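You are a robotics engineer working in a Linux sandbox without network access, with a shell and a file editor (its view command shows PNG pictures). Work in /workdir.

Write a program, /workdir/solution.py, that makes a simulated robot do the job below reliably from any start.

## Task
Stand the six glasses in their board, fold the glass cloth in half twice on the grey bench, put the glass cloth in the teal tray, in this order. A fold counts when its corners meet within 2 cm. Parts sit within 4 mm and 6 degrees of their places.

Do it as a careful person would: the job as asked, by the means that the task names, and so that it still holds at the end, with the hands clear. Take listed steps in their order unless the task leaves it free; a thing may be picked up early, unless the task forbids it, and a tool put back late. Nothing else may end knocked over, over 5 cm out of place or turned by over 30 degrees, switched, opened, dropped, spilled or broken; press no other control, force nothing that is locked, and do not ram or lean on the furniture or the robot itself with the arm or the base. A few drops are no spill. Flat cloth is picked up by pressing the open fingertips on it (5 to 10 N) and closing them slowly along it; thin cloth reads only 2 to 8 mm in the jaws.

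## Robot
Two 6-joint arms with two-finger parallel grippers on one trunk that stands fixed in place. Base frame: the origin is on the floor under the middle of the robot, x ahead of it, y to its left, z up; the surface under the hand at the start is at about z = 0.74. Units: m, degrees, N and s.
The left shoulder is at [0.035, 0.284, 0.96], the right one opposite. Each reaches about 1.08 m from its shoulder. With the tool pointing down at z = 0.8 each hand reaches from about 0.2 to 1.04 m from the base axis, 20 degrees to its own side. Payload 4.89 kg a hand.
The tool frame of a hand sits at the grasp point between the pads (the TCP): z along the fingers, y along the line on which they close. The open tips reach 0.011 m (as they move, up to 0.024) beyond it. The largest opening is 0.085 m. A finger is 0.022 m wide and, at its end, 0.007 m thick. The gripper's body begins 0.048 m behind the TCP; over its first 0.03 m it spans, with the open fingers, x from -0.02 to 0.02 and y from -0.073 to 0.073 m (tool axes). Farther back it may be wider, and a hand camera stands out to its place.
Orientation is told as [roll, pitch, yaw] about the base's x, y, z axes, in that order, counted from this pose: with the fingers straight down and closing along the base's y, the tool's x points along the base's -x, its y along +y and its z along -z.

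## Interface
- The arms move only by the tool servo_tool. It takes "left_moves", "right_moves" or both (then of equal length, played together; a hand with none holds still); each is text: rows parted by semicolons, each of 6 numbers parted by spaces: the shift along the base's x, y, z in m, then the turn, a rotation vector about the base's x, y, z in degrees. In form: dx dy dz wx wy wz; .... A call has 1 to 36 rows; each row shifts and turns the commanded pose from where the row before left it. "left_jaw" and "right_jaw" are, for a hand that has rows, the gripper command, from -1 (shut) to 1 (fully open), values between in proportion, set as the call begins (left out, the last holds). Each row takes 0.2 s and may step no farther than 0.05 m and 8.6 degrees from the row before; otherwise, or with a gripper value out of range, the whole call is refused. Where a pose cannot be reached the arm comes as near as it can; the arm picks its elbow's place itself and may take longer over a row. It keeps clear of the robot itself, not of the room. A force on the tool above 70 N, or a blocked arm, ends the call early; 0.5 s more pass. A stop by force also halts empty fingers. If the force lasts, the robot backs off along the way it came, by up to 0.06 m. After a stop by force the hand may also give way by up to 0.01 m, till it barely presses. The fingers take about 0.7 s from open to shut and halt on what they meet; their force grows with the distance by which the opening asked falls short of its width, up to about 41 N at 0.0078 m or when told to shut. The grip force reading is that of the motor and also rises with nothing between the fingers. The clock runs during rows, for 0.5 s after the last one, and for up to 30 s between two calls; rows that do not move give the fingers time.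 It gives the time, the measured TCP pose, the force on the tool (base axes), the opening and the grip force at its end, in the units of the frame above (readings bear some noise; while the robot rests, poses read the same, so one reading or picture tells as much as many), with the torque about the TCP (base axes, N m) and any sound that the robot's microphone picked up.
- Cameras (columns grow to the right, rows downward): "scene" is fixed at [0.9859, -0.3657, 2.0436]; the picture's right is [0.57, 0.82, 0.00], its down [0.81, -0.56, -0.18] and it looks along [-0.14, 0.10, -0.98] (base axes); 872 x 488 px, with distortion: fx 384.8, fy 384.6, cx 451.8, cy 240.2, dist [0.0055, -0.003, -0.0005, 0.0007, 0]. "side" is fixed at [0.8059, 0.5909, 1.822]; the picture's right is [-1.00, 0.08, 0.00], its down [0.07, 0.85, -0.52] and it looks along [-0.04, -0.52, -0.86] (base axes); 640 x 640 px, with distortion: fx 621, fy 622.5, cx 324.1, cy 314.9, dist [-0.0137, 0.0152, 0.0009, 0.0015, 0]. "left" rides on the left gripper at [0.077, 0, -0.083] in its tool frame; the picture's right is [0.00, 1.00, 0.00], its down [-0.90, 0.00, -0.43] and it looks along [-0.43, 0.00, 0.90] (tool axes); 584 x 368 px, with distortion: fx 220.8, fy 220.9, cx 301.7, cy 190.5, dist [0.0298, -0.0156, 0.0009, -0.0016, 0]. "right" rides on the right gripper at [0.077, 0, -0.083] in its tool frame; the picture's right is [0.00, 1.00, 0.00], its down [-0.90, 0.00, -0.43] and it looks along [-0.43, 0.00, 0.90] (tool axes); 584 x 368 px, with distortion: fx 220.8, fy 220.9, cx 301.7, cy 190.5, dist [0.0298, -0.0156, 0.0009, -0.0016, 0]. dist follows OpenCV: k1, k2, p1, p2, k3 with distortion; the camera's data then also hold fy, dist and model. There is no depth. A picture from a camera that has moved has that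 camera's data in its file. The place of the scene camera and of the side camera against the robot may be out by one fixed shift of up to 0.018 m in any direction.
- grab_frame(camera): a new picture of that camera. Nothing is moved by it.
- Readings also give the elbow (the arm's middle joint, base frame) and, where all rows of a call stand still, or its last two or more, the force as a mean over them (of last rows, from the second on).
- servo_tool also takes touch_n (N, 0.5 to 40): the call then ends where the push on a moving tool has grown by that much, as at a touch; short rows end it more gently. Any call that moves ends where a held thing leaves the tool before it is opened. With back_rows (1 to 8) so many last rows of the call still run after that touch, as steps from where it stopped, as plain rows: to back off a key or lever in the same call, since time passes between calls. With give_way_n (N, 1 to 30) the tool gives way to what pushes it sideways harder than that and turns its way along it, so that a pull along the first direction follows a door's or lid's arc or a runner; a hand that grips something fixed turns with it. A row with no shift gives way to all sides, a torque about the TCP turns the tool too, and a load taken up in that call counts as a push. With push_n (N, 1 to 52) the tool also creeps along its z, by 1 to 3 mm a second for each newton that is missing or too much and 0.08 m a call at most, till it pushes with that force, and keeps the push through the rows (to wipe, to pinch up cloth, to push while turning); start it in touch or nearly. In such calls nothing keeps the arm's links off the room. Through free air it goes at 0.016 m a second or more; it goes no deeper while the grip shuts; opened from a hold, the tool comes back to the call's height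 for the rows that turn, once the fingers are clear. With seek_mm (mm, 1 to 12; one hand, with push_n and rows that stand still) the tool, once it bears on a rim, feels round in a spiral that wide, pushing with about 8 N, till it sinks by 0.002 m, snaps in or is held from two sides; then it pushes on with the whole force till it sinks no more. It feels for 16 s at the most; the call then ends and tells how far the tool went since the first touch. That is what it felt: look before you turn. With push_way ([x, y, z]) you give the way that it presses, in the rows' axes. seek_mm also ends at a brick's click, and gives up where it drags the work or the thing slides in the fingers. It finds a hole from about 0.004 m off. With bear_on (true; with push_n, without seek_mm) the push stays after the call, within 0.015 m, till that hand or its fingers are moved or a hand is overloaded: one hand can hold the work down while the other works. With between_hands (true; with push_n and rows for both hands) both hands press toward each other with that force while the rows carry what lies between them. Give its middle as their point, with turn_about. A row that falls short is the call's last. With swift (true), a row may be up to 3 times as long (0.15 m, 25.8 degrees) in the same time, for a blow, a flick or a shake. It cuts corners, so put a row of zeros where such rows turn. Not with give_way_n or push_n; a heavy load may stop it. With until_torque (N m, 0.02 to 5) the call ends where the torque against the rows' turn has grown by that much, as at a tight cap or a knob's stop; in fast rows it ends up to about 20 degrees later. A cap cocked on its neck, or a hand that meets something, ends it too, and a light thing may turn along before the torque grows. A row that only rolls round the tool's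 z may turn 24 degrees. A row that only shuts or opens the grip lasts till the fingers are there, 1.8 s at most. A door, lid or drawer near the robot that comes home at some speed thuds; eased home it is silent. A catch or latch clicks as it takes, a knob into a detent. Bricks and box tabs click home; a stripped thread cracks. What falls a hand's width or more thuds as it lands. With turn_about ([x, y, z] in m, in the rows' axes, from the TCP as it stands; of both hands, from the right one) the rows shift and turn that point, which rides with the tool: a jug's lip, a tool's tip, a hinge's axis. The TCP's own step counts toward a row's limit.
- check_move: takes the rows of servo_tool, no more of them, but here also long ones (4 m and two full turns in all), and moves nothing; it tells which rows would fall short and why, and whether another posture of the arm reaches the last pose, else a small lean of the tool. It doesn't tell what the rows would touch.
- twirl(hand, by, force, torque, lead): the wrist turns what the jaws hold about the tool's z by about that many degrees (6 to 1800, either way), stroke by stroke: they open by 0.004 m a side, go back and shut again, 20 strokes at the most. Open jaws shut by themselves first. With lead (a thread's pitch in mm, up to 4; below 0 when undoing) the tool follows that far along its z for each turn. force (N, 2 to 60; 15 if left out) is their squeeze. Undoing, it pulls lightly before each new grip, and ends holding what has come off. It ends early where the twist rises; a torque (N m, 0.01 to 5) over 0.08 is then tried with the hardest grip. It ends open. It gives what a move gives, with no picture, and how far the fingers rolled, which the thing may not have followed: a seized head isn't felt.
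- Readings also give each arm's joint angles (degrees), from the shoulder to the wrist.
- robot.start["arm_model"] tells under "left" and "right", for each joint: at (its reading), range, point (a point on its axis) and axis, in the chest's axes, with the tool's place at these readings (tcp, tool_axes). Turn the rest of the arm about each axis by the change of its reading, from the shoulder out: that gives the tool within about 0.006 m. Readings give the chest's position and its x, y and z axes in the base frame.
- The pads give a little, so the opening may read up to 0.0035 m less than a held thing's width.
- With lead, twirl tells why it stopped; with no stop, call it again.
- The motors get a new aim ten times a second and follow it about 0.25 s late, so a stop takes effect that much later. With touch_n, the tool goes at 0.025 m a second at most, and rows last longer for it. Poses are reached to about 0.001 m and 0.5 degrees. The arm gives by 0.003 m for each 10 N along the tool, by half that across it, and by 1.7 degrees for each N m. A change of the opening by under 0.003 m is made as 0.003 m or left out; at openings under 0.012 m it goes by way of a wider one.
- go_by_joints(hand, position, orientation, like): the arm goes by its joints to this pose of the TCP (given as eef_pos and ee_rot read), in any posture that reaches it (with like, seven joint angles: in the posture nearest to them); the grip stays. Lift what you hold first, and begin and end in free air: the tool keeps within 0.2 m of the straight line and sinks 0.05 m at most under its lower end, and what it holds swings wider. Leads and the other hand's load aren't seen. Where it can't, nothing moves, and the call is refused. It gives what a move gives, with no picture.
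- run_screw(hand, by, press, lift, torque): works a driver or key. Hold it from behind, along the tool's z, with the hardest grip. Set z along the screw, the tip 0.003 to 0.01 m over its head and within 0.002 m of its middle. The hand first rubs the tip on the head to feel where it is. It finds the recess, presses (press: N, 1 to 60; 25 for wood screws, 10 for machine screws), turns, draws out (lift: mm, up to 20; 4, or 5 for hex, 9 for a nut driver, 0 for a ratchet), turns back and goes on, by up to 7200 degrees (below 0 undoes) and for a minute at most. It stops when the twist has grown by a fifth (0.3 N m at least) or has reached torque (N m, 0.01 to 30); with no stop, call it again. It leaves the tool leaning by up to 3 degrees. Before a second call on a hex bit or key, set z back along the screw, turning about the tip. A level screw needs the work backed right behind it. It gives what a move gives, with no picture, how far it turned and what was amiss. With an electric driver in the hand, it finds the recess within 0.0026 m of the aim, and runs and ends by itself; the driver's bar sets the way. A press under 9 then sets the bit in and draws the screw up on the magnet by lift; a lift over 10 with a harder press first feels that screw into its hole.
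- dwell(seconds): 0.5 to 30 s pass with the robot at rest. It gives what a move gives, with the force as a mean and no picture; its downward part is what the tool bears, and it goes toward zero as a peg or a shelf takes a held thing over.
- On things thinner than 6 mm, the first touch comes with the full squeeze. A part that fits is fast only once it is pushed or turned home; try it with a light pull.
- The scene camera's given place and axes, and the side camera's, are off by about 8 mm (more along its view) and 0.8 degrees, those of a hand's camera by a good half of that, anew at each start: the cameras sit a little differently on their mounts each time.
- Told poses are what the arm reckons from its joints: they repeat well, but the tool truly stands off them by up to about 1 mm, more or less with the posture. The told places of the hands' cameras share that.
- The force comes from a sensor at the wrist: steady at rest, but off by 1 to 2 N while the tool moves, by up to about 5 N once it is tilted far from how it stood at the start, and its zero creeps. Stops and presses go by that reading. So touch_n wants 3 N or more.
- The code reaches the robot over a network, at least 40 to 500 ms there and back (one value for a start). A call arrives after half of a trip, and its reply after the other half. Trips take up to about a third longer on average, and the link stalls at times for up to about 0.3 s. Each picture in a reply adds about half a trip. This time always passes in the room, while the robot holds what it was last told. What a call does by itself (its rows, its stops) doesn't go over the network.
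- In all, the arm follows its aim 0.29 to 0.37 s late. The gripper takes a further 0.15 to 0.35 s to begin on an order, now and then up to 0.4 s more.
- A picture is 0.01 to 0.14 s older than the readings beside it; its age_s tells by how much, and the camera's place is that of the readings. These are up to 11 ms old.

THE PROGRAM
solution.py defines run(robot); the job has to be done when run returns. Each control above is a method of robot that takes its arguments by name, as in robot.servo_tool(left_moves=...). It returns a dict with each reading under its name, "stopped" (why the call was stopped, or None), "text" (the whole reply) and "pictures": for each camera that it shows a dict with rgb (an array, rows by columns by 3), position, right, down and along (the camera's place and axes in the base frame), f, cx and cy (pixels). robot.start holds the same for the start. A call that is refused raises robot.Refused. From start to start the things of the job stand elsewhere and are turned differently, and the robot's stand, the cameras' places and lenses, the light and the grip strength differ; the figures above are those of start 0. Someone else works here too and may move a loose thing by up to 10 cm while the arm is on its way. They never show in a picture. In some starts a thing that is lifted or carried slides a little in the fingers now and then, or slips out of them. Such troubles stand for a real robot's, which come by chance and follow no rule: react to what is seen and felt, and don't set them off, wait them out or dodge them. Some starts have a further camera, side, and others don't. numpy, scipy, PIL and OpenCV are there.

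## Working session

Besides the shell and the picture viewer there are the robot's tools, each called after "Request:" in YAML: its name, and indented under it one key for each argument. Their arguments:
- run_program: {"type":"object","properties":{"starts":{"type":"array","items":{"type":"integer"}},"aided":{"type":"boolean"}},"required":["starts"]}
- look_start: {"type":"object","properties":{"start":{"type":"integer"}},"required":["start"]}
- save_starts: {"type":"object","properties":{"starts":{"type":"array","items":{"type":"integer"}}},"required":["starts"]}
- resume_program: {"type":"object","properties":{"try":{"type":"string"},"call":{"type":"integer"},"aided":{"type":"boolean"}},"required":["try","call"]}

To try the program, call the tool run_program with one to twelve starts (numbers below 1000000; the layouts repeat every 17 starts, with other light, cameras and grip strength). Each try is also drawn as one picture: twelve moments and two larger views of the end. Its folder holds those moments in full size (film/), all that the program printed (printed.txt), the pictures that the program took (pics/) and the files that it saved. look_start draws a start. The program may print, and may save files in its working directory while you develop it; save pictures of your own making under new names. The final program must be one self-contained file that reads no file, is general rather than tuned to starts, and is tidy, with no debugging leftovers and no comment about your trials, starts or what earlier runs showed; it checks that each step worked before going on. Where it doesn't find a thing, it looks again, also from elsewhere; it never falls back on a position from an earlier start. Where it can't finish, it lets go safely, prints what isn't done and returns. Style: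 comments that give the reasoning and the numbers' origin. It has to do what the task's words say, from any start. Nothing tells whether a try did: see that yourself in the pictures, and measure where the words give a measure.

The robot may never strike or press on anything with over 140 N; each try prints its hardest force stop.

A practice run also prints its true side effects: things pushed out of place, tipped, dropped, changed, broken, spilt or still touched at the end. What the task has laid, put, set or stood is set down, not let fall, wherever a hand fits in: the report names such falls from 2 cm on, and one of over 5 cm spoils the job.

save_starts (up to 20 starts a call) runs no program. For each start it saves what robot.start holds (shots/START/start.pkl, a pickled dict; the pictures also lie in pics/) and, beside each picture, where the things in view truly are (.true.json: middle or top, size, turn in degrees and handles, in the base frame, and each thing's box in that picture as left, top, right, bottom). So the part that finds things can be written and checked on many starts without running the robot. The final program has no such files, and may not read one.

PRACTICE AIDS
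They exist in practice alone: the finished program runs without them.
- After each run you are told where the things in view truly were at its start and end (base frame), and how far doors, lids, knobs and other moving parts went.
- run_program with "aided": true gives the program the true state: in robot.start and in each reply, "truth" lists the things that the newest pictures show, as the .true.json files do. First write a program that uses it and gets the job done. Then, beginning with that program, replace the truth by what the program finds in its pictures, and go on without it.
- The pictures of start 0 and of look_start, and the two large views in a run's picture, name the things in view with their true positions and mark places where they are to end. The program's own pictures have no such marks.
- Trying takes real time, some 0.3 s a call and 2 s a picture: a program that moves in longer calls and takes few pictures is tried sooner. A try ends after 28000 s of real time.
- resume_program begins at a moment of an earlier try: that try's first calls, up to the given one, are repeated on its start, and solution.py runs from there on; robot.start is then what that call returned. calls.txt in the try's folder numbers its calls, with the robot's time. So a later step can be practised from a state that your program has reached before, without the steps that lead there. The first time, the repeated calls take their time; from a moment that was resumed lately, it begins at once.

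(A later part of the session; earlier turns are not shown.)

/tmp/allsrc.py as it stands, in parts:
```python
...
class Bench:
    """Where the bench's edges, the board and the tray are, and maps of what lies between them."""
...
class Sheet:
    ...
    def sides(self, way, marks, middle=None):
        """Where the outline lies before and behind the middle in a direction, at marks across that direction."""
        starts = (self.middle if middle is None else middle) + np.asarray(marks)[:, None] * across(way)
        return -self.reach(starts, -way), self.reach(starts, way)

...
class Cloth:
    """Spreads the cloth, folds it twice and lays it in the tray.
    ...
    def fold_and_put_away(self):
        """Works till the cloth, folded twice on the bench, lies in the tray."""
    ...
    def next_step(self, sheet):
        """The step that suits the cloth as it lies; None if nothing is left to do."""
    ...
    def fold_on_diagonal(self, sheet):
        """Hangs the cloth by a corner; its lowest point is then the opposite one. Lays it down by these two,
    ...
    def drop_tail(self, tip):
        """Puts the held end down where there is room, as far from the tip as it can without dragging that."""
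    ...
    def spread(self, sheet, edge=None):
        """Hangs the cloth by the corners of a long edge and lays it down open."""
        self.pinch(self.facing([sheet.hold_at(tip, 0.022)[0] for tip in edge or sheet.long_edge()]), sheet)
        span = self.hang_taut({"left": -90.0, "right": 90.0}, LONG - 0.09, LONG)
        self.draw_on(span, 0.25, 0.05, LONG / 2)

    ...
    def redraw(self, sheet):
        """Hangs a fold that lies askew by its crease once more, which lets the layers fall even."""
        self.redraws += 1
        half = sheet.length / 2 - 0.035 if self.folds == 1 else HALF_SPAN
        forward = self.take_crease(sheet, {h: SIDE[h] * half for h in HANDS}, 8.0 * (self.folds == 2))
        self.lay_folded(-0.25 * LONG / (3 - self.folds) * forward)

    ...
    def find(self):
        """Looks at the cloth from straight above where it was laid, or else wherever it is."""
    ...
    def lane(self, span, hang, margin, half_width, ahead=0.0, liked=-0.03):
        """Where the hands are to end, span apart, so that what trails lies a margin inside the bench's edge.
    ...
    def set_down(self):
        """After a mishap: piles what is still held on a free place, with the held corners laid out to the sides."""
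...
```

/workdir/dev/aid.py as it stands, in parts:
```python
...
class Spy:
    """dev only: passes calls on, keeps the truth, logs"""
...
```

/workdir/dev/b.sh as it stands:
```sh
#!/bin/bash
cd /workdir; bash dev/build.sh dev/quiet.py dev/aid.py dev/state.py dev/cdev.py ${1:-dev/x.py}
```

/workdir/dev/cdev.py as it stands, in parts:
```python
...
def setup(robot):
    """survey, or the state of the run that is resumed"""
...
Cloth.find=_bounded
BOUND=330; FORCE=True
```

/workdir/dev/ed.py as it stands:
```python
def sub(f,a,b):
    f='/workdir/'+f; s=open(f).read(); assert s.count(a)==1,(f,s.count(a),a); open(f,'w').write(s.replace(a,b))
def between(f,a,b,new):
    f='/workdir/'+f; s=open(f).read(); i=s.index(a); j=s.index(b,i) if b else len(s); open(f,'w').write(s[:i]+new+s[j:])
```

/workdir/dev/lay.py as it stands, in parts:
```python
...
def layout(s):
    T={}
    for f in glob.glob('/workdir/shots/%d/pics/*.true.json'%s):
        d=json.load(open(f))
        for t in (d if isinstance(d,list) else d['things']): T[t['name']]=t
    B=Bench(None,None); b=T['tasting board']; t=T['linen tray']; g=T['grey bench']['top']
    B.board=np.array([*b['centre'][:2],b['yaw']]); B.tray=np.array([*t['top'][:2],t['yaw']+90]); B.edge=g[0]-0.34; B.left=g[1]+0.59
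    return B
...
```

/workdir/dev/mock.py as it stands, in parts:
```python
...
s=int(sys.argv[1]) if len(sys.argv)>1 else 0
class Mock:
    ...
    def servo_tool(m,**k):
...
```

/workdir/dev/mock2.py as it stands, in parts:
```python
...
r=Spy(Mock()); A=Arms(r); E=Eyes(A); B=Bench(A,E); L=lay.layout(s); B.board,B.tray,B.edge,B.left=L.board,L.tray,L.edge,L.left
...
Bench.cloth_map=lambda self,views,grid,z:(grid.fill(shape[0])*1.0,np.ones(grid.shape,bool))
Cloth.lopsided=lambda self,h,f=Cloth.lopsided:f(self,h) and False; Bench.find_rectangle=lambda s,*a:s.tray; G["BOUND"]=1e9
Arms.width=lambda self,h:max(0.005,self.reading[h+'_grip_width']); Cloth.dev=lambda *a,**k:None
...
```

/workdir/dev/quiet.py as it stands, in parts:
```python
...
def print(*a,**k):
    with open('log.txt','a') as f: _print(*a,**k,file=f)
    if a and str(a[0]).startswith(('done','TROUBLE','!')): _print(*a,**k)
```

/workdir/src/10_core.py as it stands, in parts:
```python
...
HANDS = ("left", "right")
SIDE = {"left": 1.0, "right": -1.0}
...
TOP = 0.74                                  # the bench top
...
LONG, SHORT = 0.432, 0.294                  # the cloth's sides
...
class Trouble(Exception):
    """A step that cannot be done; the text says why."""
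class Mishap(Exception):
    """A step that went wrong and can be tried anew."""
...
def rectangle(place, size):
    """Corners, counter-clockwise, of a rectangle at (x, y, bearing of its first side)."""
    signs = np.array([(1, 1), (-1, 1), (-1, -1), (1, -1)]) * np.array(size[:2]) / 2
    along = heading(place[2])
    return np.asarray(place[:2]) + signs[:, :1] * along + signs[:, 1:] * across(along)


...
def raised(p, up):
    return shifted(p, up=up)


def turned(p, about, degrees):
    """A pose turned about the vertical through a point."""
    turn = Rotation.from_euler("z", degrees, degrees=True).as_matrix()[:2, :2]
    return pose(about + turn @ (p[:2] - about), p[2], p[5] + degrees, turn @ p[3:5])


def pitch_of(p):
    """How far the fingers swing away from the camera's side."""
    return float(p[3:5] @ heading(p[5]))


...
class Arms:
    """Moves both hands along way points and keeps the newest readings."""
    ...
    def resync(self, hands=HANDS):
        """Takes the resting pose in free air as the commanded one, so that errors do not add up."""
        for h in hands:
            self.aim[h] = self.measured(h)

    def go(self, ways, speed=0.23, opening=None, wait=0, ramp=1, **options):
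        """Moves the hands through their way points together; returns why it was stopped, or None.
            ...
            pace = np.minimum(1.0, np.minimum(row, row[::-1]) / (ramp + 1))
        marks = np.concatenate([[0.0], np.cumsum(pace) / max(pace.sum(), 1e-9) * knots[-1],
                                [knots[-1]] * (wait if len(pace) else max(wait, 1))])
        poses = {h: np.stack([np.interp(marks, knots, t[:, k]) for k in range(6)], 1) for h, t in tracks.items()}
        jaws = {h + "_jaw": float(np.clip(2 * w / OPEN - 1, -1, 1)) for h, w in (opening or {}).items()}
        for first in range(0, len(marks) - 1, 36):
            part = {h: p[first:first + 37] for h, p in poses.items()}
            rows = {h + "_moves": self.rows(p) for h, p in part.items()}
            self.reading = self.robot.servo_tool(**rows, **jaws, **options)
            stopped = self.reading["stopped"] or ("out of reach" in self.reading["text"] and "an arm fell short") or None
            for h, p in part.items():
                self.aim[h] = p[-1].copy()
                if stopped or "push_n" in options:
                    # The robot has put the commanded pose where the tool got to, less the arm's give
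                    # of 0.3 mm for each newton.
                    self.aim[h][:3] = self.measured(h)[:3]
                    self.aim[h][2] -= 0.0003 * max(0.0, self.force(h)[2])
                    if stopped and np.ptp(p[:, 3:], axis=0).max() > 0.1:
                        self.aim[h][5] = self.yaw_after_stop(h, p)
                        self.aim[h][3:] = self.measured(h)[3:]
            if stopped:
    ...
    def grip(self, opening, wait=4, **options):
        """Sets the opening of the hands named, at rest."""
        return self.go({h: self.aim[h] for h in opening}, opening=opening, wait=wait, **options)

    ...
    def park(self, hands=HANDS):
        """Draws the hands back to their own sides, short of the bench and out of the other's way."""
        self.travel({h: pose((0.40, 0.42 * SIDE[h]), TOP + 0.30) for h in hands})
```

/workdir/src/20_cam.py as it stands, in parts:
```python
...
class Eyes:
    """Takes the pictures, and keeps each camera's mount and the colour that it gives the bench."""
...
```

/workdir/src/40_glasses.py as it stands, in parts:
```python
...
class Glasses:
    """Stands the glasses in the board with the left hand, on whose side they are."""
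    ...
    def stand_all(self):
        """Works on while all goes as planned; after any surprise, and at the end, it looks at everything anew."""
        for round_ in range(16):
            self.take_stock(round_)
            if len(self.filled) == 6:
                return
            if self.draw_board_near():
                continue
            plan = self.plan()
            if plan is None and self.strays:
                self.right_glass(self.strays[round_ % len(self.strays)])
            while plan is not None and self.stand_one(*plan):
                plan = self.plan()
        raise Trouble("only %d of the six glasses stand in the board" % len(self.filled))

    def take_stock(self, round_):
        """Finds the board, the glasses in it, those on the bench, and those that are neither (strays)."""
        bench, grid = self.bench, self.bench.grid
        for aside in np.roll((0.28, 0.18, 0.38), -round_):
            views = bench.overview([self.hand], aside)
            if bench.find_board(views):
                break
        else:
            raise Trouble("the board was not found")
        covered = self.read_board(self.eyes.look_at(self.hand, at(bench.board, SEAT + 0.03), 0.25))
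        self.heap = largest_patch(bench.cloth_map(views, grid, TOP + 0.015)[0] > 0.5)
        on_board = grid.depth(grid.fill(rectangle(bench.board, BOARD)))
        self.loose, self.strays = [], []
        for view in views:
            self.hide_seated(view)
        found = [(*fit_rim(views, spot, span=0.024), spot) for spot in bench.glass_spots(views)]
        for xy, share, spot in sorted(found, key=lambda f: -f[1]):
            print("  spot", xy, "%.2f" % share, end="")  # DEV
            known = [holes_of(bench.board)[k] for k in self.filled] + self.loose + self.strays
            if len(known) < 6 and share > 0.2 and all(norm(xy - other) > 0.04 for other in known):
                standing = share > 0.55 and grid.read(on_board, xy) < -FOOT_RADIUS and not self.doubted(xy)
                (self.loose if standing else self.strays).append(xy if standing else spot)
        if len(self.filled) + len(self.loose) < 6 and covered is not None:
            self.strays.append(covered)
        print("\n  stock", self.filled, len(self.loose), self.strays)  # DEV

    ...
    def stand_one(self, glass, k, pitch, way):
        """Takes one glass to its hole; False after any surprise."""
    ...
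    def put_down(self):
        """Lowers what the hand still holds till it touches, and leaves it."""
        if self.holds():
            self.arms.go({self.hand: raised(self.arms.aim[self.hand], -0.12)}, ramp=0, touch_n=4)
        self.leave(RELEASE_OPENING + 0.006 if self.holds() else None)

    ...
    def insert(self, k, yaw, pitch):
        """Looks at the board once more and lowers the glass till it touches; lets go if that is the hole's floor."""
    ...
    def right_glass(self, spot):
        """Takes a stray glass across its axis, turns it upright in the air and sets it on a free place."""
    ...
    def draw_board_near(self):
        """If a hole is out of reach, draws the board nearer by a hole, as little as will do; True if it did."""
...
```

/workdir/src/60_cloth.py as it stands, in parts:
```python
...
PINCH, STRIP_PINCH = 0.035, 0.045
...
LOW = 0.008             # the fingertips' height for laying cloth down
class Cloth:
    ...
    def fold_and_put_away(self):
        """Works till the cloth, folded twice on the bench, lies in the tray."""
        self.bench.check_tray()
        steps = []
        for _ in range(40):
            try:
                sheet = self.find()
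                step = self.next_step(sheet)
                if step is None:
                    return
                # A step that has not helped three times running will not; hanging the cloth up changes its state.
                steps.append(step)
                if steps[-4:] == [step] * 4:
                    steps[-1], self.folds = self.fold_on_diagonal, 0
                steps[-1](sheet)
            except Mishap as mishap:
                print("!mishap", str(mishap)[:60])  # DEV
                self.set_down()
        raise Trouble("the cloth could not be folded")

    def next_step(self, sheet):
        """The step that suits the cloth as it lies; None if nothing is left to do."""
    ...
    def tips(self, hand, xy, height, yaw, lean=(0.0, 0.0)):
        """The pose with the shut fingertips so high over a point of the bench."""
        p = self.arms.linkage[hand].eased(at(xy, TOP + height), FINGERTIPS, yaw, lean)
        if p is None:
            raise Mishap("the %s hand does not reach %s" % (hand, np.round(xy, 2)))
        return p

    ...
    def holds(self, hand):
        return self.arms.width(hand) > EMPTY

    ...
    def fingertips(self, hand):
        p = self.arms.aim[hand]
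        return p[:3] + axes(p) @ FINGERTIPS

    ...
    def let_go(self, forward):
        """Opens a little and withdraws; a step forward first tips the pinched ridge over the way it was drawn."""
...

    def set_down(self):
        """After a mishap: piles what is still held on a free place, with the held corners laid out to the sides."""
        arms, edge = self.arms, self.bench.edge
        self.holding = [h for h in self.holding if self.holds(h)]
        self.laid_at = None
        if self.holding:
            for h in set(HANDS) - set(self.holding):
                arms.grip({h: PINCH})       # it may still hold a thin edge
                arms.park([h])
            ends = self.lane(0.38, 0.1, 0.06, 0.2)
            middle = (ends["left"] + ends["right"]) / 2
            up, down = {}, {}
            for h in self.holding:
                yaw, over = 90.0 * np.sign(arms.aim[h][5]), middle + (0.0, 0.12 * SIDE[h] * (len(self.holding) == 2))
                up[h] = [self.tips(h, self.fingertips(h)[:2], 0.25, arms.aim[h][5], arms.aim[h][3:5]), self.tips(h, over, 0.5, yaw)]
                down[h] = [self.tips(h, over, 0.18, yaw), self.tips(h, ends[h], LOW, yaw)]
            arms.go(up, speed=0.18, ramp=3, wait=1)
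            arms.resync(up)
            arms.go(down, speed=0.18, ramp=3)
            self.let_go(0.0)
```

```bash
cd /workdir; cat src/20_cam.py; cat dev/ed.py; cat dev/cl.sh; cat dev/lay.py
```

```text
# ---------------------------------------------------------------- the cameras

class View:
    """One picture of a hand's camera, with the camera's place and the picture's colours.

    Colours are told as tints, logarithms of ratios of the channels against those of the bench's grey.
    Shade does not change them: wood reads yellow above 0.6, the cloth about 0.12, a glass about -0.15,
    and the tray reads red far below 0.
    """

    def __init__(self, hand, picture, tool, opening):
        self.hand, self.tool, self.opening = hand, tool, opening
        self.rgb = cv2.GaussianBlur(np.asarray(picture["rgb"])[..., :3].astype(np.float32), (0, 0), 0.6)
        self.focal = np.array([picture["f"], picture.get("fy", picture["f"])], float)
        self.centre = np.array([picture["cx"], picture["cy"]], float)
        self.dist = np.array(picture.get("dist", np.zeros(5)), float)
        self.told_place = np.array(picture["position"], float)
        told = np.stack([picture["right"], picture["down"], picture["along"]], 1)
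        self.told_axes = Rotation.from_matrix(told).as_matrix()
        self.set_mount(np.zeros(6))

    def set_mount(self, mount):
        """Corrects the told place by a shift (m) and a turn (radians) in the camera's axes."""
        self.place = self.told_place + self.told_axes @ mount[:3]
        self.axes = self.told_axes @ Rotation.from_rotvec(mount[3:]).as_matrix()

    def develop(self, grey):
        """Works out the tints, and the pixels that tell something: not black, not the hand's own fingers."""
        balanced = self.rgb / grey
        log = np.log(balanced + 4.0)
        self.yellow = (log[..., 0] + log[..., 1]) / 2 - log[..., 2]
        self.red = log[..., 0] - log[..., 1]
        self.light = balanced.mean(2) / np.percentile(balanced.mean(2), 75)
        self.unhidden = np.ones(self.light.shape, bool)
        self.unhidden[int(0.89 * len(self.light)):] = False         # the palm fills the lowest tenth
        self.clear = self.unhidden & (cv2.GaussianBlur(self.light, (0, 0), 1.0) > 0.2)
        for box in finger_boxes(self.opening):
            self.hide(self.tool[:3] + np.array(list(itertools.product(*box))) @ axes(self.tool).T)

    def hide(self, vertices, margin=4):
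        """Takes the pixels of a convex body, and a margin round it, out of those that count."""
        body = np.zeros(self.light.shape, np.uint8)
        cv2.fillConvexPoly(body, cv2.convexHull(self.project(vertices).astype(np.int32)), 1)
        self.unhidden &= cv2.dilate(body, np.ones((2 * margin + 1,) * 2, np.uint8)) == 0
        self.clear &= self.unhidden

    def project(self, points):
        """Pixels of points; those behind the camera or far outside its field go off the picture."""
        q = (np.asarray(points, float) - self.place) @ self.axes
        depth = np.maximum(q[..., 2], 1e-6)
        x, y = np.clip(q[..., 0] / depth, -9, 9), np.clip(q[..., 1] / depth, -9, 9)
        r2 = np.minimum(x * x + y * y, 3.0)             # the lens model holds to the picture's corners
        k1, k2, p1, p2, k3 = self.dist
        radial = 1 + r2 * (k1 + r2 * (k2 + r2 * k3))
        pixel = np.stack([x * radial + 2 * p1 * x * y + p2 * (r2 + 2 * x * x),
                          y * radial + p1 * (r2 + 2 * y * y) + 2 * p2 * x * y], -1) * self.focal + self.centre
        return np.where(q[..., 2:] > 1e-3, pixel, -1000.0)

    def shadow(self, points, z=TOP):
        """Where the lines of sight through points meet the level plane at height z."""
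        ray = np.asarray(points, float) - self.place
        return self.place[:2] + ray[..., :2] * (z - self.place[2]) / np.minimum(ray[..., 2:], -1e-3)

    @staticmethod
    def sample(image, pixels):
        """Values of an image at pixels; zero off the picture."""
        pixels = np.asarray(pixels, np.float32)
        flat = pixels.reshape(-1, 2)
        count = len(flat)
        flat = np.vstack([flat, np.zeros((1024 - count % 1024, 2), np.float32)]).reshape(-1, 1024, 2)
        got = cv2.remap(np.asarray(image, np.float32), flat, None, cv2.INTER_LINEAR)
        return got.reshape((-1,) + image.shape[2:])[:count].reshape(pixels.shape[:-1] + image.shape[2:])


class Grid:
    """Square cells on a level plane; a map on it has x down its rows and y along its columns."""

    def __init__(self, low, high, cell):
        self.low, self.cell = np.array(low, float), cell
        self.shape = tuple(np.ceil((np.array(high) - self.low) / cell).astype(int))
        self.xy = np.moveaxis(np.indices(self.shape), 0, -1) * cell + self.low

    def index(self, xy):
        return (np.asarray(xy)[..., :2] - self.low) / self.cell

    def read(self, image, xy, outside=0.0):
        where = np.moveaxis(self.index(xy), -1, 0)
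        got = ndimage.map_coordinates(np.asarray(image, np.float32), where.reshape(2, -1), order=1, cval=outside)
        return got.reshape(where.shape[1:])

    def peak(self, image):
        return self.xy[np.unravel_index(np.argmax(image), self.shape)]

    def fill(self, polygon):
        mask = np.zeros(self.shape, np.uint8)
        cv2.fillPoly(mask, [np.round(self.index(polygon)[:, ::-1] * 16).astype(np.int32)], 1, shift=4)
        return mask.astype(bool)

    def depth(self, mask):
        """The distance to a mask's border: above zero inside it, below zero outside."""
        if mask.all() or not mask.any():
            return np.where(mask, 1.0, -1.0)
        return (ndimage.distance_transform_edt(mask) - ndimage.distance_transform_edt(~mask)) * self.cell

    def mosaic(self, views, image_of, z, valid_of=lambda view: view.clear):
        """The mean of the views' images on the plane at height z, and the cells that any of them saw."""
        total, weight = np.zeros(self.shape), np.zeros(self.shape)
        points = at(self.xy, z)
        for view in views:
            pixels = view.project(points)
            # A view counts by the pixels that it spends on a cell.
            share = (view.sample(valid_of(view), pixels) > 0.99) / np.linalg.norm(points - view.place, axis=2) ** 3
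            total += share * view.sample(image_of(view), pixels)
            weight += share
        return total / np.maximum(weight, 1e-9), weight > 0


class Eyes:
    """Takes the pictures, and keeps each camera's mount and the colour that it gives the bench."""

    # The middle of what the fingers leave free lies 10 degrees from the tool's axis.
    SIGHT = np.array([-math.sin(math.radians(10)), 0.0, math.cos(math.radians(10))])

    def __init__(self, arms):
        self.arms = arms
        self.mount = {h: np.zeros(6) for h in HANDS}
        self.grey = {}

    def look(self, hand):
        picture = self.arms.robot.grab_frame(camera=hand)["pictures"][hand]
        view = View(hand, picture, self.arms.measured(hand), self.arms.width(hand))
        view.set_mount(self.mount[hand])
        if hand not in self.grey:
            # The bench fills most of what lies before the robot, so the median is its colour.
            pixels = view.project(at(Grid((0.6, -0.4), (1.05, 0.4), 0.005).xy, TOP))
            rgb = view.sample(view.rgb, pixels).reshape(-1, 3)
            rgb = rgb[rgb.mean(1) > 0.5 * np.percentile(rgb.mean(1), 90)]
            self.grey[hand] = np.median(rgb / rgb.mean(1, keepdims=True), axis=0).astype(np.float32)
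        view.develop(self.grey[hand])
        return view

    def viewpoint(self, hand, target, distance, yaw, slant=(0.0, 0.0)):
        """A pose that shows a point: from straight above, or aslant and from farther where the reach asks it."""
        for farther in np.arange(0.0, 0.5, 0.05):
            p = self.arms.linkage[hand].eased(target, CAMERA + (distance + farther) * self.SIGHT, yaw,
                                              np.asarray(slant) - 10 * heading(yaw), 36)
            if p is not None:
                return p
        return None

    def look_at(self, hand, target, distance, yaw=None, slant=(0.0, 0.0)):
        """Takes a camera over a point and looks; it keeps to the yaw, or its own, unless another shows it better."""
        wanted = self.arms.aim[hand][5] if yaw is None else yaw
        ideal = np.asarray(target) - distance * swing(slant).apply([0.0, 0.0, -1.0])
        poses = [self.viewpoint(hand, target, distance, wanted + turn, slant) for turn in range(-180, 181, 30)]
        poses = [p for p in poses if p is not None]
        if not poses:
            raise Mishap("the %s camera cannot be brought to look at %s" % (hand, np.round(target, 2)))
        per_degree = 0.0002 if yaw is None else 0.002
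        best = min(poses, key=lambda p: norm(p[:3] + axes(p) @ CAMERA - ideal) + per_degree * abs(p[5] - wanted))
        self.arms.travel({hand: best}, {hand: OPEN})
        return self.look(hand)


# ---------------------------------------------------------------- fitting a body's outline to pictures

def outline_of(view, vertices):
    """Points on the outline of a convex body in a view: each as a mix of the vertices, its pixel and its normal."""
    flat = view.shadow(vertices)
    hull = cv2.convexHull(flat.astype(np.float32), returnPoints=False)[:, 0]
    hull = np.append(hull, hull[0])
    lengths = np.concatenate([[0.0], np.cumsum(np.linalg.norm(np.diff(flat[hull], axis=0), axis=1))])
    every = 3.0 * norm(at(flat.mean(0), TOP) - view.place) / view.focal[0]      # about three pixels
    marks = np.interp(np.arange(every / 2, lengths[-1], every), lengths, np.arange(len(hull)))
    side, part = marks.astype(int), (marks % 1)[:, None]
    first, second = np.eye(len(vertices))[hull[side]], np.eye(len(vertices))[hull[side + 1]]
    mix = first * (1 - part) + second * part
    pixels = view.project(mix @ vertices)
    along = view.project((mix + 0.01 * (second - first)) @ vertices) - pixels
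    along /= np.maximum(np.linalg.norm(along, axis=1, keepdims=True), 1e-9)
    return mix, pixels, np.stack([-along[:, 1], along[:, 0]], 1)


def best_shift(views, vertices, tint_of, span):
    """Tries a body all over a square of the plane; gives how well its outline fits at best, and the shift."""
    shifts = at(Grid((-span, -span), (span + 0.001, span + 0.001), 0.004).xy.reshape(-1, 2), 0.0)
    total, count = np.zeros(len(shifts)), 10.0
    for view in views:
        mix, _, normals = outline_of(view, vertices)
        pixels = view.project(mix @ vertices + shifts[:, None])
        probes = np.stack([pixels - 2.5 * normals, pixels + 2.5 * normals])
        inner, outer = view.sample(cv2.GaussianBlur(tint_of(view), (0, 0), 1.2), probes)
        valid = view.sample(view.clear, probes).min(0) > 0.99
        total += np.sum(valid * np.clip((inner - outer) / 0.07, -1.0, 1.0), axis=1)
        count += valid.sum(1)
    best = np.argmax(total / count)
    return (total / count)[best], shifts[best]


def outline_steps(view, vertices, tint_of, reach):
    """Looks for the step in tint across the outline of a convex body, up to reach pixels to either side.

    tint_of(view) is higher on the body than round it. It gives, for the points of the outline that the view
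    shows: their mix of the vertices, their outward normals, the pixels of the strongest step, and its height.
    """
    mix, pixels, normals = outline_of(view, vertices)
    along = normals[:, ::-1] * [1, -1]
    offsets = np.arange(-reach - 3, reach + 3.01, 0.5)
    probes = (pixels[:, None, None] + offsets[:, None, None] * normals[:, None, None]
              + np.array([-1.5, 0.0, 1.5])[:, None] * along[:, None, None])
    valid = view.sample(view.clear, probes).min(2) > 0.99
    # The slope of a smoothed profile, scaled so that a sharp step gives its height.
    steps = -2.5 * math.sqrt(2 * math.pi) * ndimage.gaussian_filter1d(
        view.sample(tint_of(view), probes).mean(2), 2.5, axis=1, order=1, mode="nearest")
    valid = ndimage.minimum_filter1d(valid, 11, axis=1)
    best = np.argmax(np.where(valid, steps, -1.0)[:, 6:-6], axis=1) + 6
    rows = np.arange(len(best))
    before, here, after = (steps[rows, best + k] for k in (-1, 0, 1))
    fine = np.clip((after - before) / np.maximum(2 * (2 * here - before - after), 1e-9), -1, 1)
    shown = valid[:, len(offsets) // 2] & (np.abs(normals).sum(1) > 0.5)
    found = pixels + (offsets[best] + 0.5 * fine)[:, None] * normals
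    return mix[shown], normals[shown], found[shown], here[shown]


def fit_outline(views, body, guess, spread, tint_of, least_step, reaches):
    """Moves the numbers of body(numbers) -> vertices till its outline lies on the steps in all views.

    spread is how far each number may well be off its guess. It gives the numbers and the share of the
    visible outline that lies on a step; that share is 0 if little of the outline is in view.
    """
    guess, spread = np.asarray(guess, float), np.asarray(spread, float)
    change = np.zeros(len(guess))
    for reach in reaches:
        found = [outline_steps(view, body(guess + change * spread), tint_of, reach) for view in views]
        strong = np.concatenate([steps for _, _, _, steps in found]) > least_step

        def misses(change):
            vertices = body(guess + change * spread)
            return np.concatenate([np.sum((view.project(mix @ vertices) - pixels) * normals, axis=1)
                                   for view, (mix, normals, pixels, _) in zip(views, found)])

        if strong.sum() < 8:
            return guess, 0.0
        change = least_squares(lambda c: np.r_[misses(c)[strong], 0.5 * c], change, loss="cauchy",
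                               f_scale=max(0.6, reach / 4)).x
    return guess + change * spread, float(np.mean(strong & (np.abs(misses(change)) < 1.5)))
def sub(f,a,b):
    f='/workdir/'+f; s=open(f).read(); assert s.count(a)==1,(f,s.count(a),a); open(f,'w').write(s.replace(a,b))
def between(f,a,b,new):
    f='/workdir/'+f; s=open(f).read(); i=s.index(a); j=s.index(b,i) if b else len(s); open(f,'w').write(s[:i]+new+s[j:])
#!/bin/bash
# compact cloth log
for d in "$@"; do echo "== $d"; f=$(ls -d /workdir/runs/$d | head -1)/log.txt; (grep -q GLASSES $f && sed -n '/GLASSES/,$p' $f || cat $f) | grep -vE "${X:-GLASSES|done|TROUBLE}" | awk '/span/{l=$0;next} {if(l){print l;l=""} print}' | python3 -c "
import sys,re
for l in sys.stdin:
    l=re.sub(r' real=\d+','',l.rstrip()); l=re.sub(r'(?<![\d.])(-?[01]\.\d+)(?![\d.]* ?(N|mm|cm2|come))',lambda m:'%d'%round(1000*float(m.group(1))),l) if not re.search('pull|err|moved|flaps',l) else l
    l=re.sub(r'(\d\.\d)\d{4,}',r'\1',l); l=re.sub(r'\s+',' ',l).replace(', ',',').replace('[ ','[')
    print(l[:${W:-150}])"; done
import sys; sys.path.insert(0,'/workdir/dev')
from lib import *
import json,glob
def layout(s):
    T={}
    for f in glob.glob('/workdir/shots/%d/pics/*.true.json'%s):
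        d=json.load(open(f))
        for t in (d if isinstance(d,list) else d['things']): T[t['name']]=t
    B=Bench(None,None); b=T['tasting board']; t=T['linen tray']; g=T['grey bench']['top']
    B.board=np.array([*b['centre'][:2],b['yaw']]); B.tray=np.array([*t['top'][:2],t['yaw']+90]); B.edge=g[0]-0.34; B.left=g[1]+0.59
    return B
if __name__=='__main__':
  ims=[]
  for s in range(17):
    B=layout(s); C=Cloth(None,None,B)
    print(s,'edge %.2f'%B.edge,'W',np.round(C.lane(0.261,0.28),3),'flat',np.round(C.lane(0.216,0.3),3),'tail',np.round(C.lane(0.1,0.33),3))
    R=C.room()>0; im=np.dstack([R*200]*3).astype(np.uint8)[35:240,10:400]; im=np.ascontiguousarray(im[::-1,::-1]); cv2.putText(im,str(s),(5,20),0,0.6,(0,255,255),2); ims.append(im)
  ims+=[ims[0]*0]*3
  cv2.imwrite('/workdir/pics/m.png',np.vstack([np.hstack(ims[i:i+4]) for i in range(0,20,4)]))
```

```bash
cd /workdir; cat > /tmp/e.py <<'EOF'
import sys; sys.path.insert(0,'/workdir/dev')
from ed import *
between('src/10_core.py','def turned(p','def pitch_of','')
between('src/40_glasses.py','        for round_ in range(16):','    def take_stock','''        for round_ in range(16):
            try:
                self.take_stock(round_)
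                if len(self.filled) == 6:
                    return
                if self.draw_board_near():
                    continue
                plan = self.plan()
                if plan is None and self.strays:
                    self.right_glass(self.strays[round_ % len(self.strays)])
                while plan is not None and self.stand_one(*plan):
                    plan = self.plan()
            except Mishap as mishap:
                print("!mishap", str(mishap)[:60])  # DEV
                self.put_down()
        raise Trouble("only %d of the six glasses stand in the board" % len(self.filled))

''')
sub('dev/cdev.py','BOUND=330; FORCE=True','BOUND=520')
EOF
python3 /tmp/e.py; cat dev/mock.py | head -60; cat > dev/x.py <<'EOF'
def run(robot):
    robot,A,E,B,resumed=setup(robot)
    try:
        Glasses(A,E,B).stand_all(); print('GLASSES',robot.n)
        C=Cloth(A,E,B); C.fold_and_put_away()
    except (Trouble,Mishap) as e: print('TROUBLE',e)
    print('done',robot.n,robot.t)
EOF
python3 - <<'EOF'
import sys; sys.path.insert(0,'/workdir/dev')
from ed import *
between('dev/mock2.py','Cloth.lopsided=',None,'''Cloth.lopsided=lambda self,h,o,f=Cloth.lopsided:f(self,h,o) and False; Bench.find_rectangle=lambda s,*a:s.tray; G["BOUND"]=1e9
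Arms.width=lambda self,h:max(0.005,self.reading[h+'_grip_width']); Cloth.dev=Cloth.dev_before=Cloth.dev_after=Cloth.dev_close=lambda *a,**k:None
C=Cloth(A,E,B)
def step(sh):
    f=C.next_step(sh); print('STEP',f and f.__name__); f and f(sh)
sh=C.find(); step(sh)
for f in (lambda:C.fold_on_diagonal(sh),lambda:C.spread(sh)):
    try: f()
    except Mishap as e: print(e); C.set_down()
shape[0]=rectangle((*m,90),(LONG,SHORT/2+0.004)); C.folds=1; C.redraw(C.find()); step(C.find())
shape[0]=rectangle((*m,0),(LONG/2+0.009,SHORT/2+0.015)); step(C.find()); shape[0]=rectangle((*m,0),(LONG/2+0.009,SHORT/2+0.004)); step(C.find())
shape[0]=rectangle(B.tray,(LONG/2+0.009,SHORT/2+0.004)); step(C.find())
C.holding=['right']; C.drop_tail(m); print('ok',r.t)
''')
EOF
bash dev/b.sh; python3 dev/mock2.py 12 2>&1 | cut -c1-150 | tail -60
```

```text
"""dev: kinematic stand-in, to catch plain errors. usage: python3 dev/mock.py [start]"""
import sys,pickle,json,runpy,numpy as np
from scipy.spatial.transform import Rotation as R
sys.path.insert(0,'/workdir/dev')
s=int(sys.argv[1]) if len(sys.argv)>1 else 0
class Mock:
    class Refused(Exception): pass
    def __init__(m):
        m.start=pickle.load(open(f'/workdir/shots/{s}/start.pkl','rb')); T=[]
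        for c in ('scene',): T+=json.load(open(f'/workdir/shots/{s}/pics/000_{c}.true.json'))['things']
        m.start['truth']=T; m.o=dict(m.start); m.o['stopped']=None; m.n=0
    def servo_tool(m,**k):
        o=dict(m.o); n=0
        for h in('left','right'):
            if h+'_moves' in k:
                rows=np.array([[float(v) for v in r.split()] for r in k[h+'_moves'].split(';')]); assert len(rows)<=36; n=len(rows)
                assert np.linalg.norm(rows[:,:3],axis=1).max()<=0.0501*(3 if k.get('swift') else 1) and np.linalg.norm(rows[:,3:],axis=1).max()<=8.6*(3 if k.get('swift') else 1),rows
                r=R.from_euler('xyz',o[h+'_ee_rot'],degrees=True)
                for w in rows[:,3:]: r=R.from_rotvec(w,degrees=True)*r
                o[h+'_eef_pos']=list(np.array(o[h+'_eef_pos'])+rows[:,:3].sum(0)); o[h+'_ee_rot']=list(r.as_euler('xyz',degrees=True))
                if h+'_jaw' in k: o[h+'_grip_width']=max(0.002,(k[h+'_jaw']+1)/2*0.085)
        o['t']+=0.2*n+0.6; m.o=o; m.n+=1; assert m.n<3000; return o
    def dwell(m,seconds): m.o['t']+=seconds; return m.o
    def grab_frame(m,camera): return dict(pictures={camera:m.start['pictures'][camera]},truth=m.start['truth'],stopped=None,text='')
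runpy.run_path('/workdir/solution.py')['run'](Mock())
  flat? crooked 0.000 depth 0.296..0.296 width [0.434 0.434 0.434 0.434 0.434 0.434 0.434 0.434 0.434]
STEP fold_along
  flat? crooked 0.000 depth 0.296..0.296 width [0.434 0.434 0.434 0.434 0.434 0.434 0.434 0.434 0.434]
  flat? crooked 0.000 depth 0.296..0.296 width [0.434 0.434 0.434 0.434 0.434 0.434 0.434 0.434 0.434]
  left aim 20.0  right aim 9.0  left lines -28.5 28.0 -0.5
  right lines -46.5 48.5 2.0
  lane y -0.030 inside 0.060 room 0.054 slant 0
  corner [ 0.4917 -0.196 ] 44
  tail [0.4743 0.1655] 97 length 0.634
  span 0.493 pull 0.0
  span 0.501 pull 0.0
  span 0.509 pull 0.0
  span 0.517 pull 0.0
  span 0.525 pull 0.0
  span 0.533 pull 0.0
the hands do not hold the corners that they should
  lane y -0.030 inside 0.060 room 0.070 slant 0
  span 0.389 pull 0.0
  span 0.397 pull 0.0
  span 0.405 pull 0.0
  span 0.413 pull 0.0
  span 0.421 pull 0.0
  span 0.429 pull 0.0
  span 0.437 pull 0.0
the hands do not hold the corners that they should
  lane y -0.030 inside 0.060 room 0.070 slant 0
  pin [np.float64(0.0), np.float64(0.0)]
  retaken [(5.0, np.float64(0.0)), (5.0, np.float64(0.0))]
  lane y -0.030 inside 0.060 room 0.060 slant 0
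  oversize [-7. -7. -7. -7. -7. -7. -7. -7. -7.] [1. 1. 1. 1. 1. 1. 1. 1. 1. 1. 1. 1. 1. 1. 1.]
STEP fold_across
  left aim -22.5  right aim -6.5  left lines -18.0 42.0 18.0
  right lines -49.0 13.0 -30.0
  lane y -0.060 inside 0.050 room 0.167 slant 0
  oversize [2. 2. 2. 2. 2. 2. 2. 2. 2.] [13. 13. 13. 13. 13. 13. 13. 13. 13. 13. 13. 13. 13. 13. 13.]
STEP redraw
  pin [np.float64(0.0), np.float64(0.0)]
  retaken [(5.0, np.float64(0.0)), (5.0, np.float64(0.0))]
  lane y -0.060 inside 0.050 room 0.169 slant 0
  oversize [2. 2. 2. 2. 2. 2. 2. 2. 2.] [1. 1. 1. 1. 1. 1. 1. 1. 1. 1. 1. 1. 1. 1. 1.]
STEP lay_in_tray
  tray [-0.0011 -0.0141 -0.7235] 0.5507246376811594
  pin [np.float64(0.0)]
  retaken [(5.0, np.float64(0.0))]
  oversize [3. 2. 2. 3. 2. 3. 2. 2. 3.] [2. 2. 3. 2. 2. 2. 2. 2. 2. 2. 2. 2. 2. 2. 2.]
STEP None
ok 285.6
```

```bash
cd /workdir; cat > /tmp/t.py <<'EOF'
import sys; sys.path.insert(0,'/workdir/dev')
from lay import *
for s in range(17):
    B=layout(s); C=Cloth(None,None,B); print(s,end='')
    import io,contextlib
    out=''
    for a in ((0.51,0.21,0.05,0.1),(0.385,0.25,0.05,LONG/2),(0.372,0.127,0.06,LONG/2)):
        f=io.StringIO()
        with contextlib.redirect_stdout(f): C.lane(*a)
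        out+=' |'+f.getvalue().strip()[4:]
    print(out)
EOF
cat dev/lib.py | head -20; python3 /tmp/t.py; python3 dev/v2.py 52:202 57:207 57:231 55:162 56:239 53:190 2>&1 | cut -c1-150
```

```text
import glob,json,pickle,os,sys
_src=''.join(open(f).read() for f in sorted(glob.glob('/workdir/src/[0-8]*.py')))
open('/tmp/allsrc.py','w').write(_src); exec(compile(_src,'/tmp/allsrc.py','exec'))
np.set_printoptions(precision=4,suppress=True,linewidth=160)
def loadpic(f):
    p=json.load(open(f[:-4]+'.json')); p['rgb']=cv2.imread(f)[...,::-1].copy(); return p
def looks(run,mount=True,only=None):
    """views of a run, as the program saw them"""
    d=glob.glob('/workdir/runs/'+run)[0]; out=[]
    F={h:[f for f in sorted(glob.glob(d+'/pics/*_%s.png'%h),key=lambda x:int(os.path.basename(x).split('_')[0])) if '/000_' not in f] for h in HANDS}
    J=[json.loads(l) for l in open(d+'/looks.jsonl')]
    for h in HANDS:
        P=np.array([json.load(open(f[:-4]+'.json'))['position'] for f in F[h]]); k=0
        for j in [j for j in J if j['hand']==h]:
            t=np.array(j['tool']); c=t[:3]+axes(t)@CAMERA
            while k<len(P)-1 and norm(P[k]-c)>0.014: k+=1
            j['file']=F[h][k]; k=min(k+1,len(P)-1)
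    for j in J:
        if only is not None and j['n'] not in only: continue
        f=j['file']
0 | y 0.020 inside 0.050 room 0.014 slant 0 | y 0.050 inside 0.026 room 0.001 slant 0 | y -0.030 inside 0.060 room 0.050 slant 0
1 | y -0.020 inside 0.050 room 0.043 slant 0 | y -0.020 inside 0.050 room 0.003 slant 0 | y -0.030 inside 0.060 room 0.100 slant 0
2 | y 0.190 inside 0.050 room 0.007 slant 0 | y 0.240 inside 0.014 room 0.002 slant 0 | y 0.190 inside 0.060 room 0.051 slant 0
3 | y 0.040 inside 0.050 room 0.001 slant 0 | y 0.040 inside 0.050 room 0.048 slant 0 | y -0.010 inside 0.060 room 0.049 slant 0
4 | y 0.200 inside -0.004 room 0.001 slant 0 | y -0.060 inside 0.050 room 0.014 slant 0 | y -0.070 inside 0.060 room 0.044 slant 0
5 | y -0.030 inside 0.051 room 0.001 slant -10 | y -0.050 inside 0.050 room 0.039 slant 0 | y -0.030 inside 0.060 room 0.066 slant 0
6 | y 0.060 inside 0.050 room 0.007 slant 0 | y 0.150 inside 0.020 room 0.001 slant 0 | y 0.020 inside 0.060 room 0.049 slant 0
7 | y 0.100 inside 0.050 room 0.043 slant 0 | y -0.020 inside 0.050 room 0.000 slant 0 | y 0.020 inside 0.060 room 0.052 slant 0
8 | y 0.120 inside 0.050 room 0.051 slant 0 | y 0.060 inside 0.050 room 0.054 slant 0 | y 0.050 inside 0.060 room 0.050 slant 0
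9 | y -0.030 inside 0.050 room 0.059 slant 0 | y 0.120 inside 0.050 room 0.041 slant 0 | y -0.030 inside 0.060 room 0.120 slant 0
10 | y 0.040 inside 0.050 room 0.053 slant 0 | y 0.090 inside 0.050 room 0.015 slant 0 | y -0.030 inside 0.060 room 0.099 slant 0
11 | y 0.140 inside 0.047 room 0.002 slant 0 | y 0.140 inside 0.005 room -0.000 slant 0 | y 0.070 inside 0.060 room 0.049 slant 0
12 | y -0.090 inside 0.050 room 0.016 slant 0 | y -0.090 inside 0.050 room 0.053 slant 0 | y -0.030 inside 0.060 room 0.057 slant 0
13 | y -0.060 inside -0.012 room -0.000 slant 15 | y -0.010 inside 0.050 room 0.012 slant 0 | y -0.020 inside 0.060 room 0.017 slant 0
14 | y -0.020 inside 0.050 room 0.008 slant 0 | y -0.120 inside 0.026 room -0.000 slant 0 | y -0.040 inside 0.060 room 0.049 slant 0
15 | y 0.210 inside 0.050 room 0.057 slant 0 | y 0.240 inside 0.050 room 0.020 slant 0 | y 0.140 inside 0.060 room 0.056 slant 0
16 | y -0.030 inside 0.050 room 0.003 slant 0 | y -0.030 inside 0.011 room 0.001 slant 0 | y -0.030 inside 0.060 room 0.072 slant 0
  flat? crooked 0.011 depth 0.142..0.302 width [0.402 0.408 0.412 0.418 0.422 0.425 0.431 0.436 0.431]
52:202 False True
  flat? crooked 0.082 depth 0.000..0.301 width [0.378 0.383 0.39  0.398 0.403 0.409 0.422 0.428 0.384]
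57:207 False True
  flat? crooked 0.080 depth 0.000..0.299 width [0.398 0.4   0.404 0.405 0.407 0.41  0.414 0.42  0.382]
57:231 False True
  flat? crooked 0.027 depth 0.107..0.267 width [0.224 0.276 0.328 0.408 0.423 0.426 0.428 0.431 0.432]
55:162 False True
  flat? crooked 0.068 depth 0.000..0.290 width [0.153 0.172 0.193 0.215 0.232 0.252 0.274 0.291 0.257]
56:239 False True
  flat? crooked 0.065 depth 0.000..0.208 width [0.    0.    0.392 0.451 0.415 0.382 0.35  0.32  0.287]
53:190 False False
```

```bash
cd /workdir; cat dev/v2.py; ls -t pics | head -3
```

```text
import sys; sys.path.insert(0,'/workdir/dev')
from lib import *
import lay,builtins
def sheet(run,n,k=2):
    s=int(run.split('start')[1]); V=looks(run,only=range(n-k+1,n+1)); L=lay.layout(s%17)
    B=Bench(None,None); B.board,B.tray,B.edge,B.left=L.board,L.tray,L.edge,L.left
    m=np.mean([v.tool[:2] for v in V],0)
    return Sheet(B,V,m),V,B
def draw(S,V,txt):
    im=np.dstack([S.grid.mosaic(V,lambda v:v.rgb[...,c],S.z)[0] for c in range(3)]); im*=220/np.percentile(im[S.mask],90); im=np.ascontiguousarray(np.clip(im,0,255).astype(np.uint8))
    for p in S.outline[::3]: cv2.circle(im,tuple(S.grid.index(p)[::-1].astype(int).tolist()),0,(0,255,0),-1)
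    for miss,t in S.corners()[:5]:
        q=tuple(S.grid.index(t)[::-1].astype(int).tolist()); cv2.circle(im,q,4,(255,0,0),1); cv2.putText(im,'%.0f'%miss,q,0,0.5,(255,255,0),1)
    im=np.ascontiguousarray(im[60:400]); cv2.putText(im,txt,(5,20),0,0.7,(255,255,0),2); return im
if __name__=='__main__':
    ims=[]
    for a in sys.argv[1:]:
        r,n=a.split(':'); run=r if '_' in r else '050_start'+r
        S,V,B=sheet(run,int(n)); ims.append(draw(S,V,a)); print(a,S.middle_line() is not None,S.long_edge() is not None)
    save('a.png',tile(ims,3))
a.png
f.png
m.png
```

View /workdir/pics/a.png

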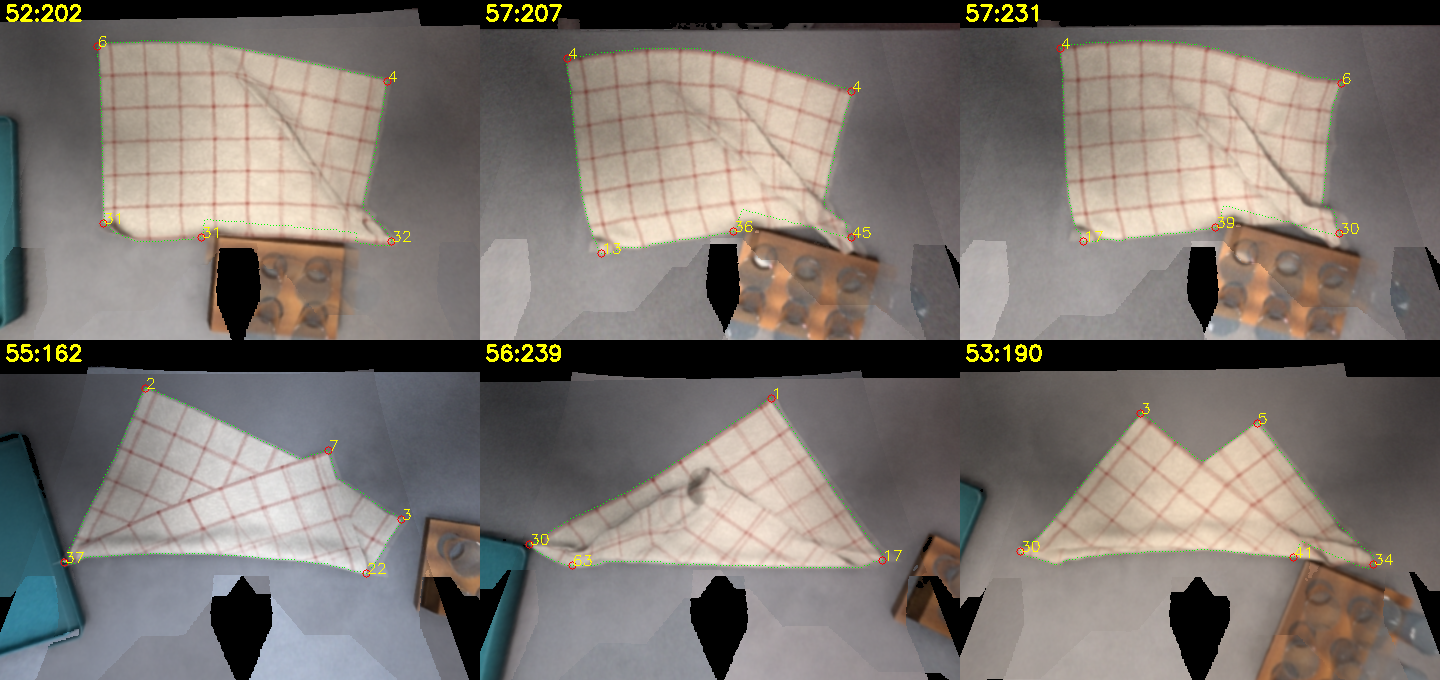

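```bash
cd /workdir; cat > src/90_run.py <<'EOF'


# ---------------------------------------------------------------- the job

def run(robot):
    arms = Arms(robot)
    eyes = Eyes(arms)
    bench = Bench(arms, eyes)
    glasses, cloth = Glasses(arms, eyes, bench), Cloth(arms, eyes, bench)
    to_do = [("find the bench, the board and the tray", bench.survey),
             ("stand the six glasses in the board", glasses.stand_all),
             ("fold the cloth twice and lay it in the tray", cloth.fold_and_put_away),
             ("see that the glasses still stand in the board", glasses.stand_all)]
    try:
        while to_do:
            to_do[0][1]()
            to_do.pop(0)
            arms.park()
    except Exception as trouble:        # whatever it was, nothing may be left in the hands
        print("Stopped: %s" % trouble)
        for release in (glasses.put_down, cloth.set_down, arms.park):
            try:
                release()
            except (Trouble, Mishap) as further:
                print("Could not withdraw: %s" % further)
    print("Not done: " + "; ".join(name for name, _ in to_do) if to_do else "The job is done.")
EOF
cat > /tmp/e.py <<'EOF'
import sys; sys.path.insert(0,'/workdir/dev')
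from ed import *
sub('src/10_core.py','''            self.reading = self.robot.servo_tool(**rows, **jaws, **options)
''','''            try:
                self.reading = self.robot.servo_tool(**rows, **jaws, **options)
            except self.robot.Refused as refusal:
                raise Mishap("a move was refused: %s" % refusal) from None
''')
sub('src/60_cloth.py','''            try:
                sheet = self.find()
                step = self.next_step(sheet)''','''            try:
                self.set_down()
                sheet = self.find()
                step = self.next_step(sheet)''')
sub('src/60_cloth.py','''                print("!mishap", str(mishap)[:60])  # DEV
                self.set_down()
''','''                print("!mishap", str(mishap)[:60])  # DEV
                self.laid_at = None
''')
between('src/60_cloth.py','    def set_down(self):',None,'''    def set_down(self):
        """Piles what is still held after a mishap on a free place, with the held corners laid out to the sides."""
        arms = self.arms
        self.holding = [h for h in self.holding if self.holds(h)]
        if not self.holding:
            return
        for h in set(HANDS) - set(self.holding):
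            arms.grip({h: PINCH})       # it may still hold a thin edge
            arms.park([h])
        ends = self.lane(0.38, 0.1, 0.06, 0.2)
        middle = (ends["left"] + ends["right"]) / 2
        up, down = {}, {}
        for h in self.holding:
            now, yaw = arms.aim[h], 90.0 * np.sign(arms.aim[h][5])
            over = middle + (0.0, 0.12 * SIDE[h] * (len(self.holding) == 2))
            up[h] = [raised(now, 0.06), self.tips(h, over, 0.5, yaw)]
            down[h] = [self.tips(h, over, 0.18, yaw), self.tips(h, ends[h], LOW, yaw)]
        arms.go(up, speed=0.18, ramp=3, wait=1)
        arms.resync(up)
        arms.go(down, speed=0.18, ramp=3)
        self.let_go(0.0)
''')
EOF
python3 /tmp/e.py; git diff 2>/dev/null | head -0; cat > dev/x.py <<'EOF'
_sa=Glasses.stand_all
def _sa2(self): _sa(self); print('GLASSES',self.arms.robot.n)
Glasses.stand_all=_sa2
_run=run
def run(robot):
    r=Spy(robot); _run(r); print('done',r.n,r.t)
EOF
cat > dev/b.sh <<'EOF'
#!/bin/bash
cd /workdir; bash dev/build.sh src/90_run.py dev/quiet.py dev/aid.py dev/state.py dev/cdev.py ${1:-dev/x.py}
EOF
sed -i "s/startswith(('done','TROUBLE','!'))/startswith(('done','TROUBLE','!','Stopped','Not done','Could'))/" dev/quiet.py
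sed -i 's/m.o=dict(m.start); /m.o=dict(m.start); m.o["text"]=""; /' dev/mock.py
bash dev/b.sh; python3 dev/mock2.py 12 2>&1 | cut -c1-150 | tail -3; grep -n "raised(now, 0.06)" -B3 -A6 src/60_cloth.py | head -20
```

```text
  oversize [3. 2. 2. 3. 2. 3. 2. 2. 3.] [2. 2. 3. 2. 2. 2. 2. 2. 2. 2. 2. 2. 2. 2. 2.]
STEP None
ok 279.59999999999997
525-        for h in self.holding:
526-            now, yaw = arms.aim[h], 90.0 * np.sign(arms.aim[h][5])
527-            over = middle + (0.0, 0.12 * SIDE[h] * (len(self.holding) == 2))
528:            up[h] = [raised(now, 0.06), self.tips(h, over, 0.5, yaw)]
529-            down[h] = [self.tips(h, over, 0.18, yaw), self.tips(h, ends[h], LOW, yaw)]
530-        arms.go(up, speed=0.18, ramp=3, wait=1)
531-        arms.resync(up)
532-        arms.go(down, speed=0.18, ramp=3)
533-        self.let_go(0.0)
```

```bash
cd /workdir; python3 - <<'EOF'
import sys; sys.path.insert(0,'/workdir/dev')
from ed import *
sub('src/60_cloth.py','''            now, yaw = arms.aim[h], 90.0 * np.sign(arms.aim[h][5])
''','''            now, tips, yaw = arms.aim[h], self.fingertips(h), 90.0 * np.sign(arms.aim[h][5])
''')
sub('src/60_cloth.py','''[raised(now, 0.06), self.tips(h, over, 0.5, yaw)]''','''[self.tips(h, tips, max(tips[2] - TOP, 0.25), now[5], now[3:5]), self.tips(h, over, 0.5, yaw)]''')
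EOF
bash dev/b.sh; python3 dev/mock2.py 12 2>&1 | cut -c1-150 | tail -1; cp -r src old/src_v4
```

```text
ok 279.2
```

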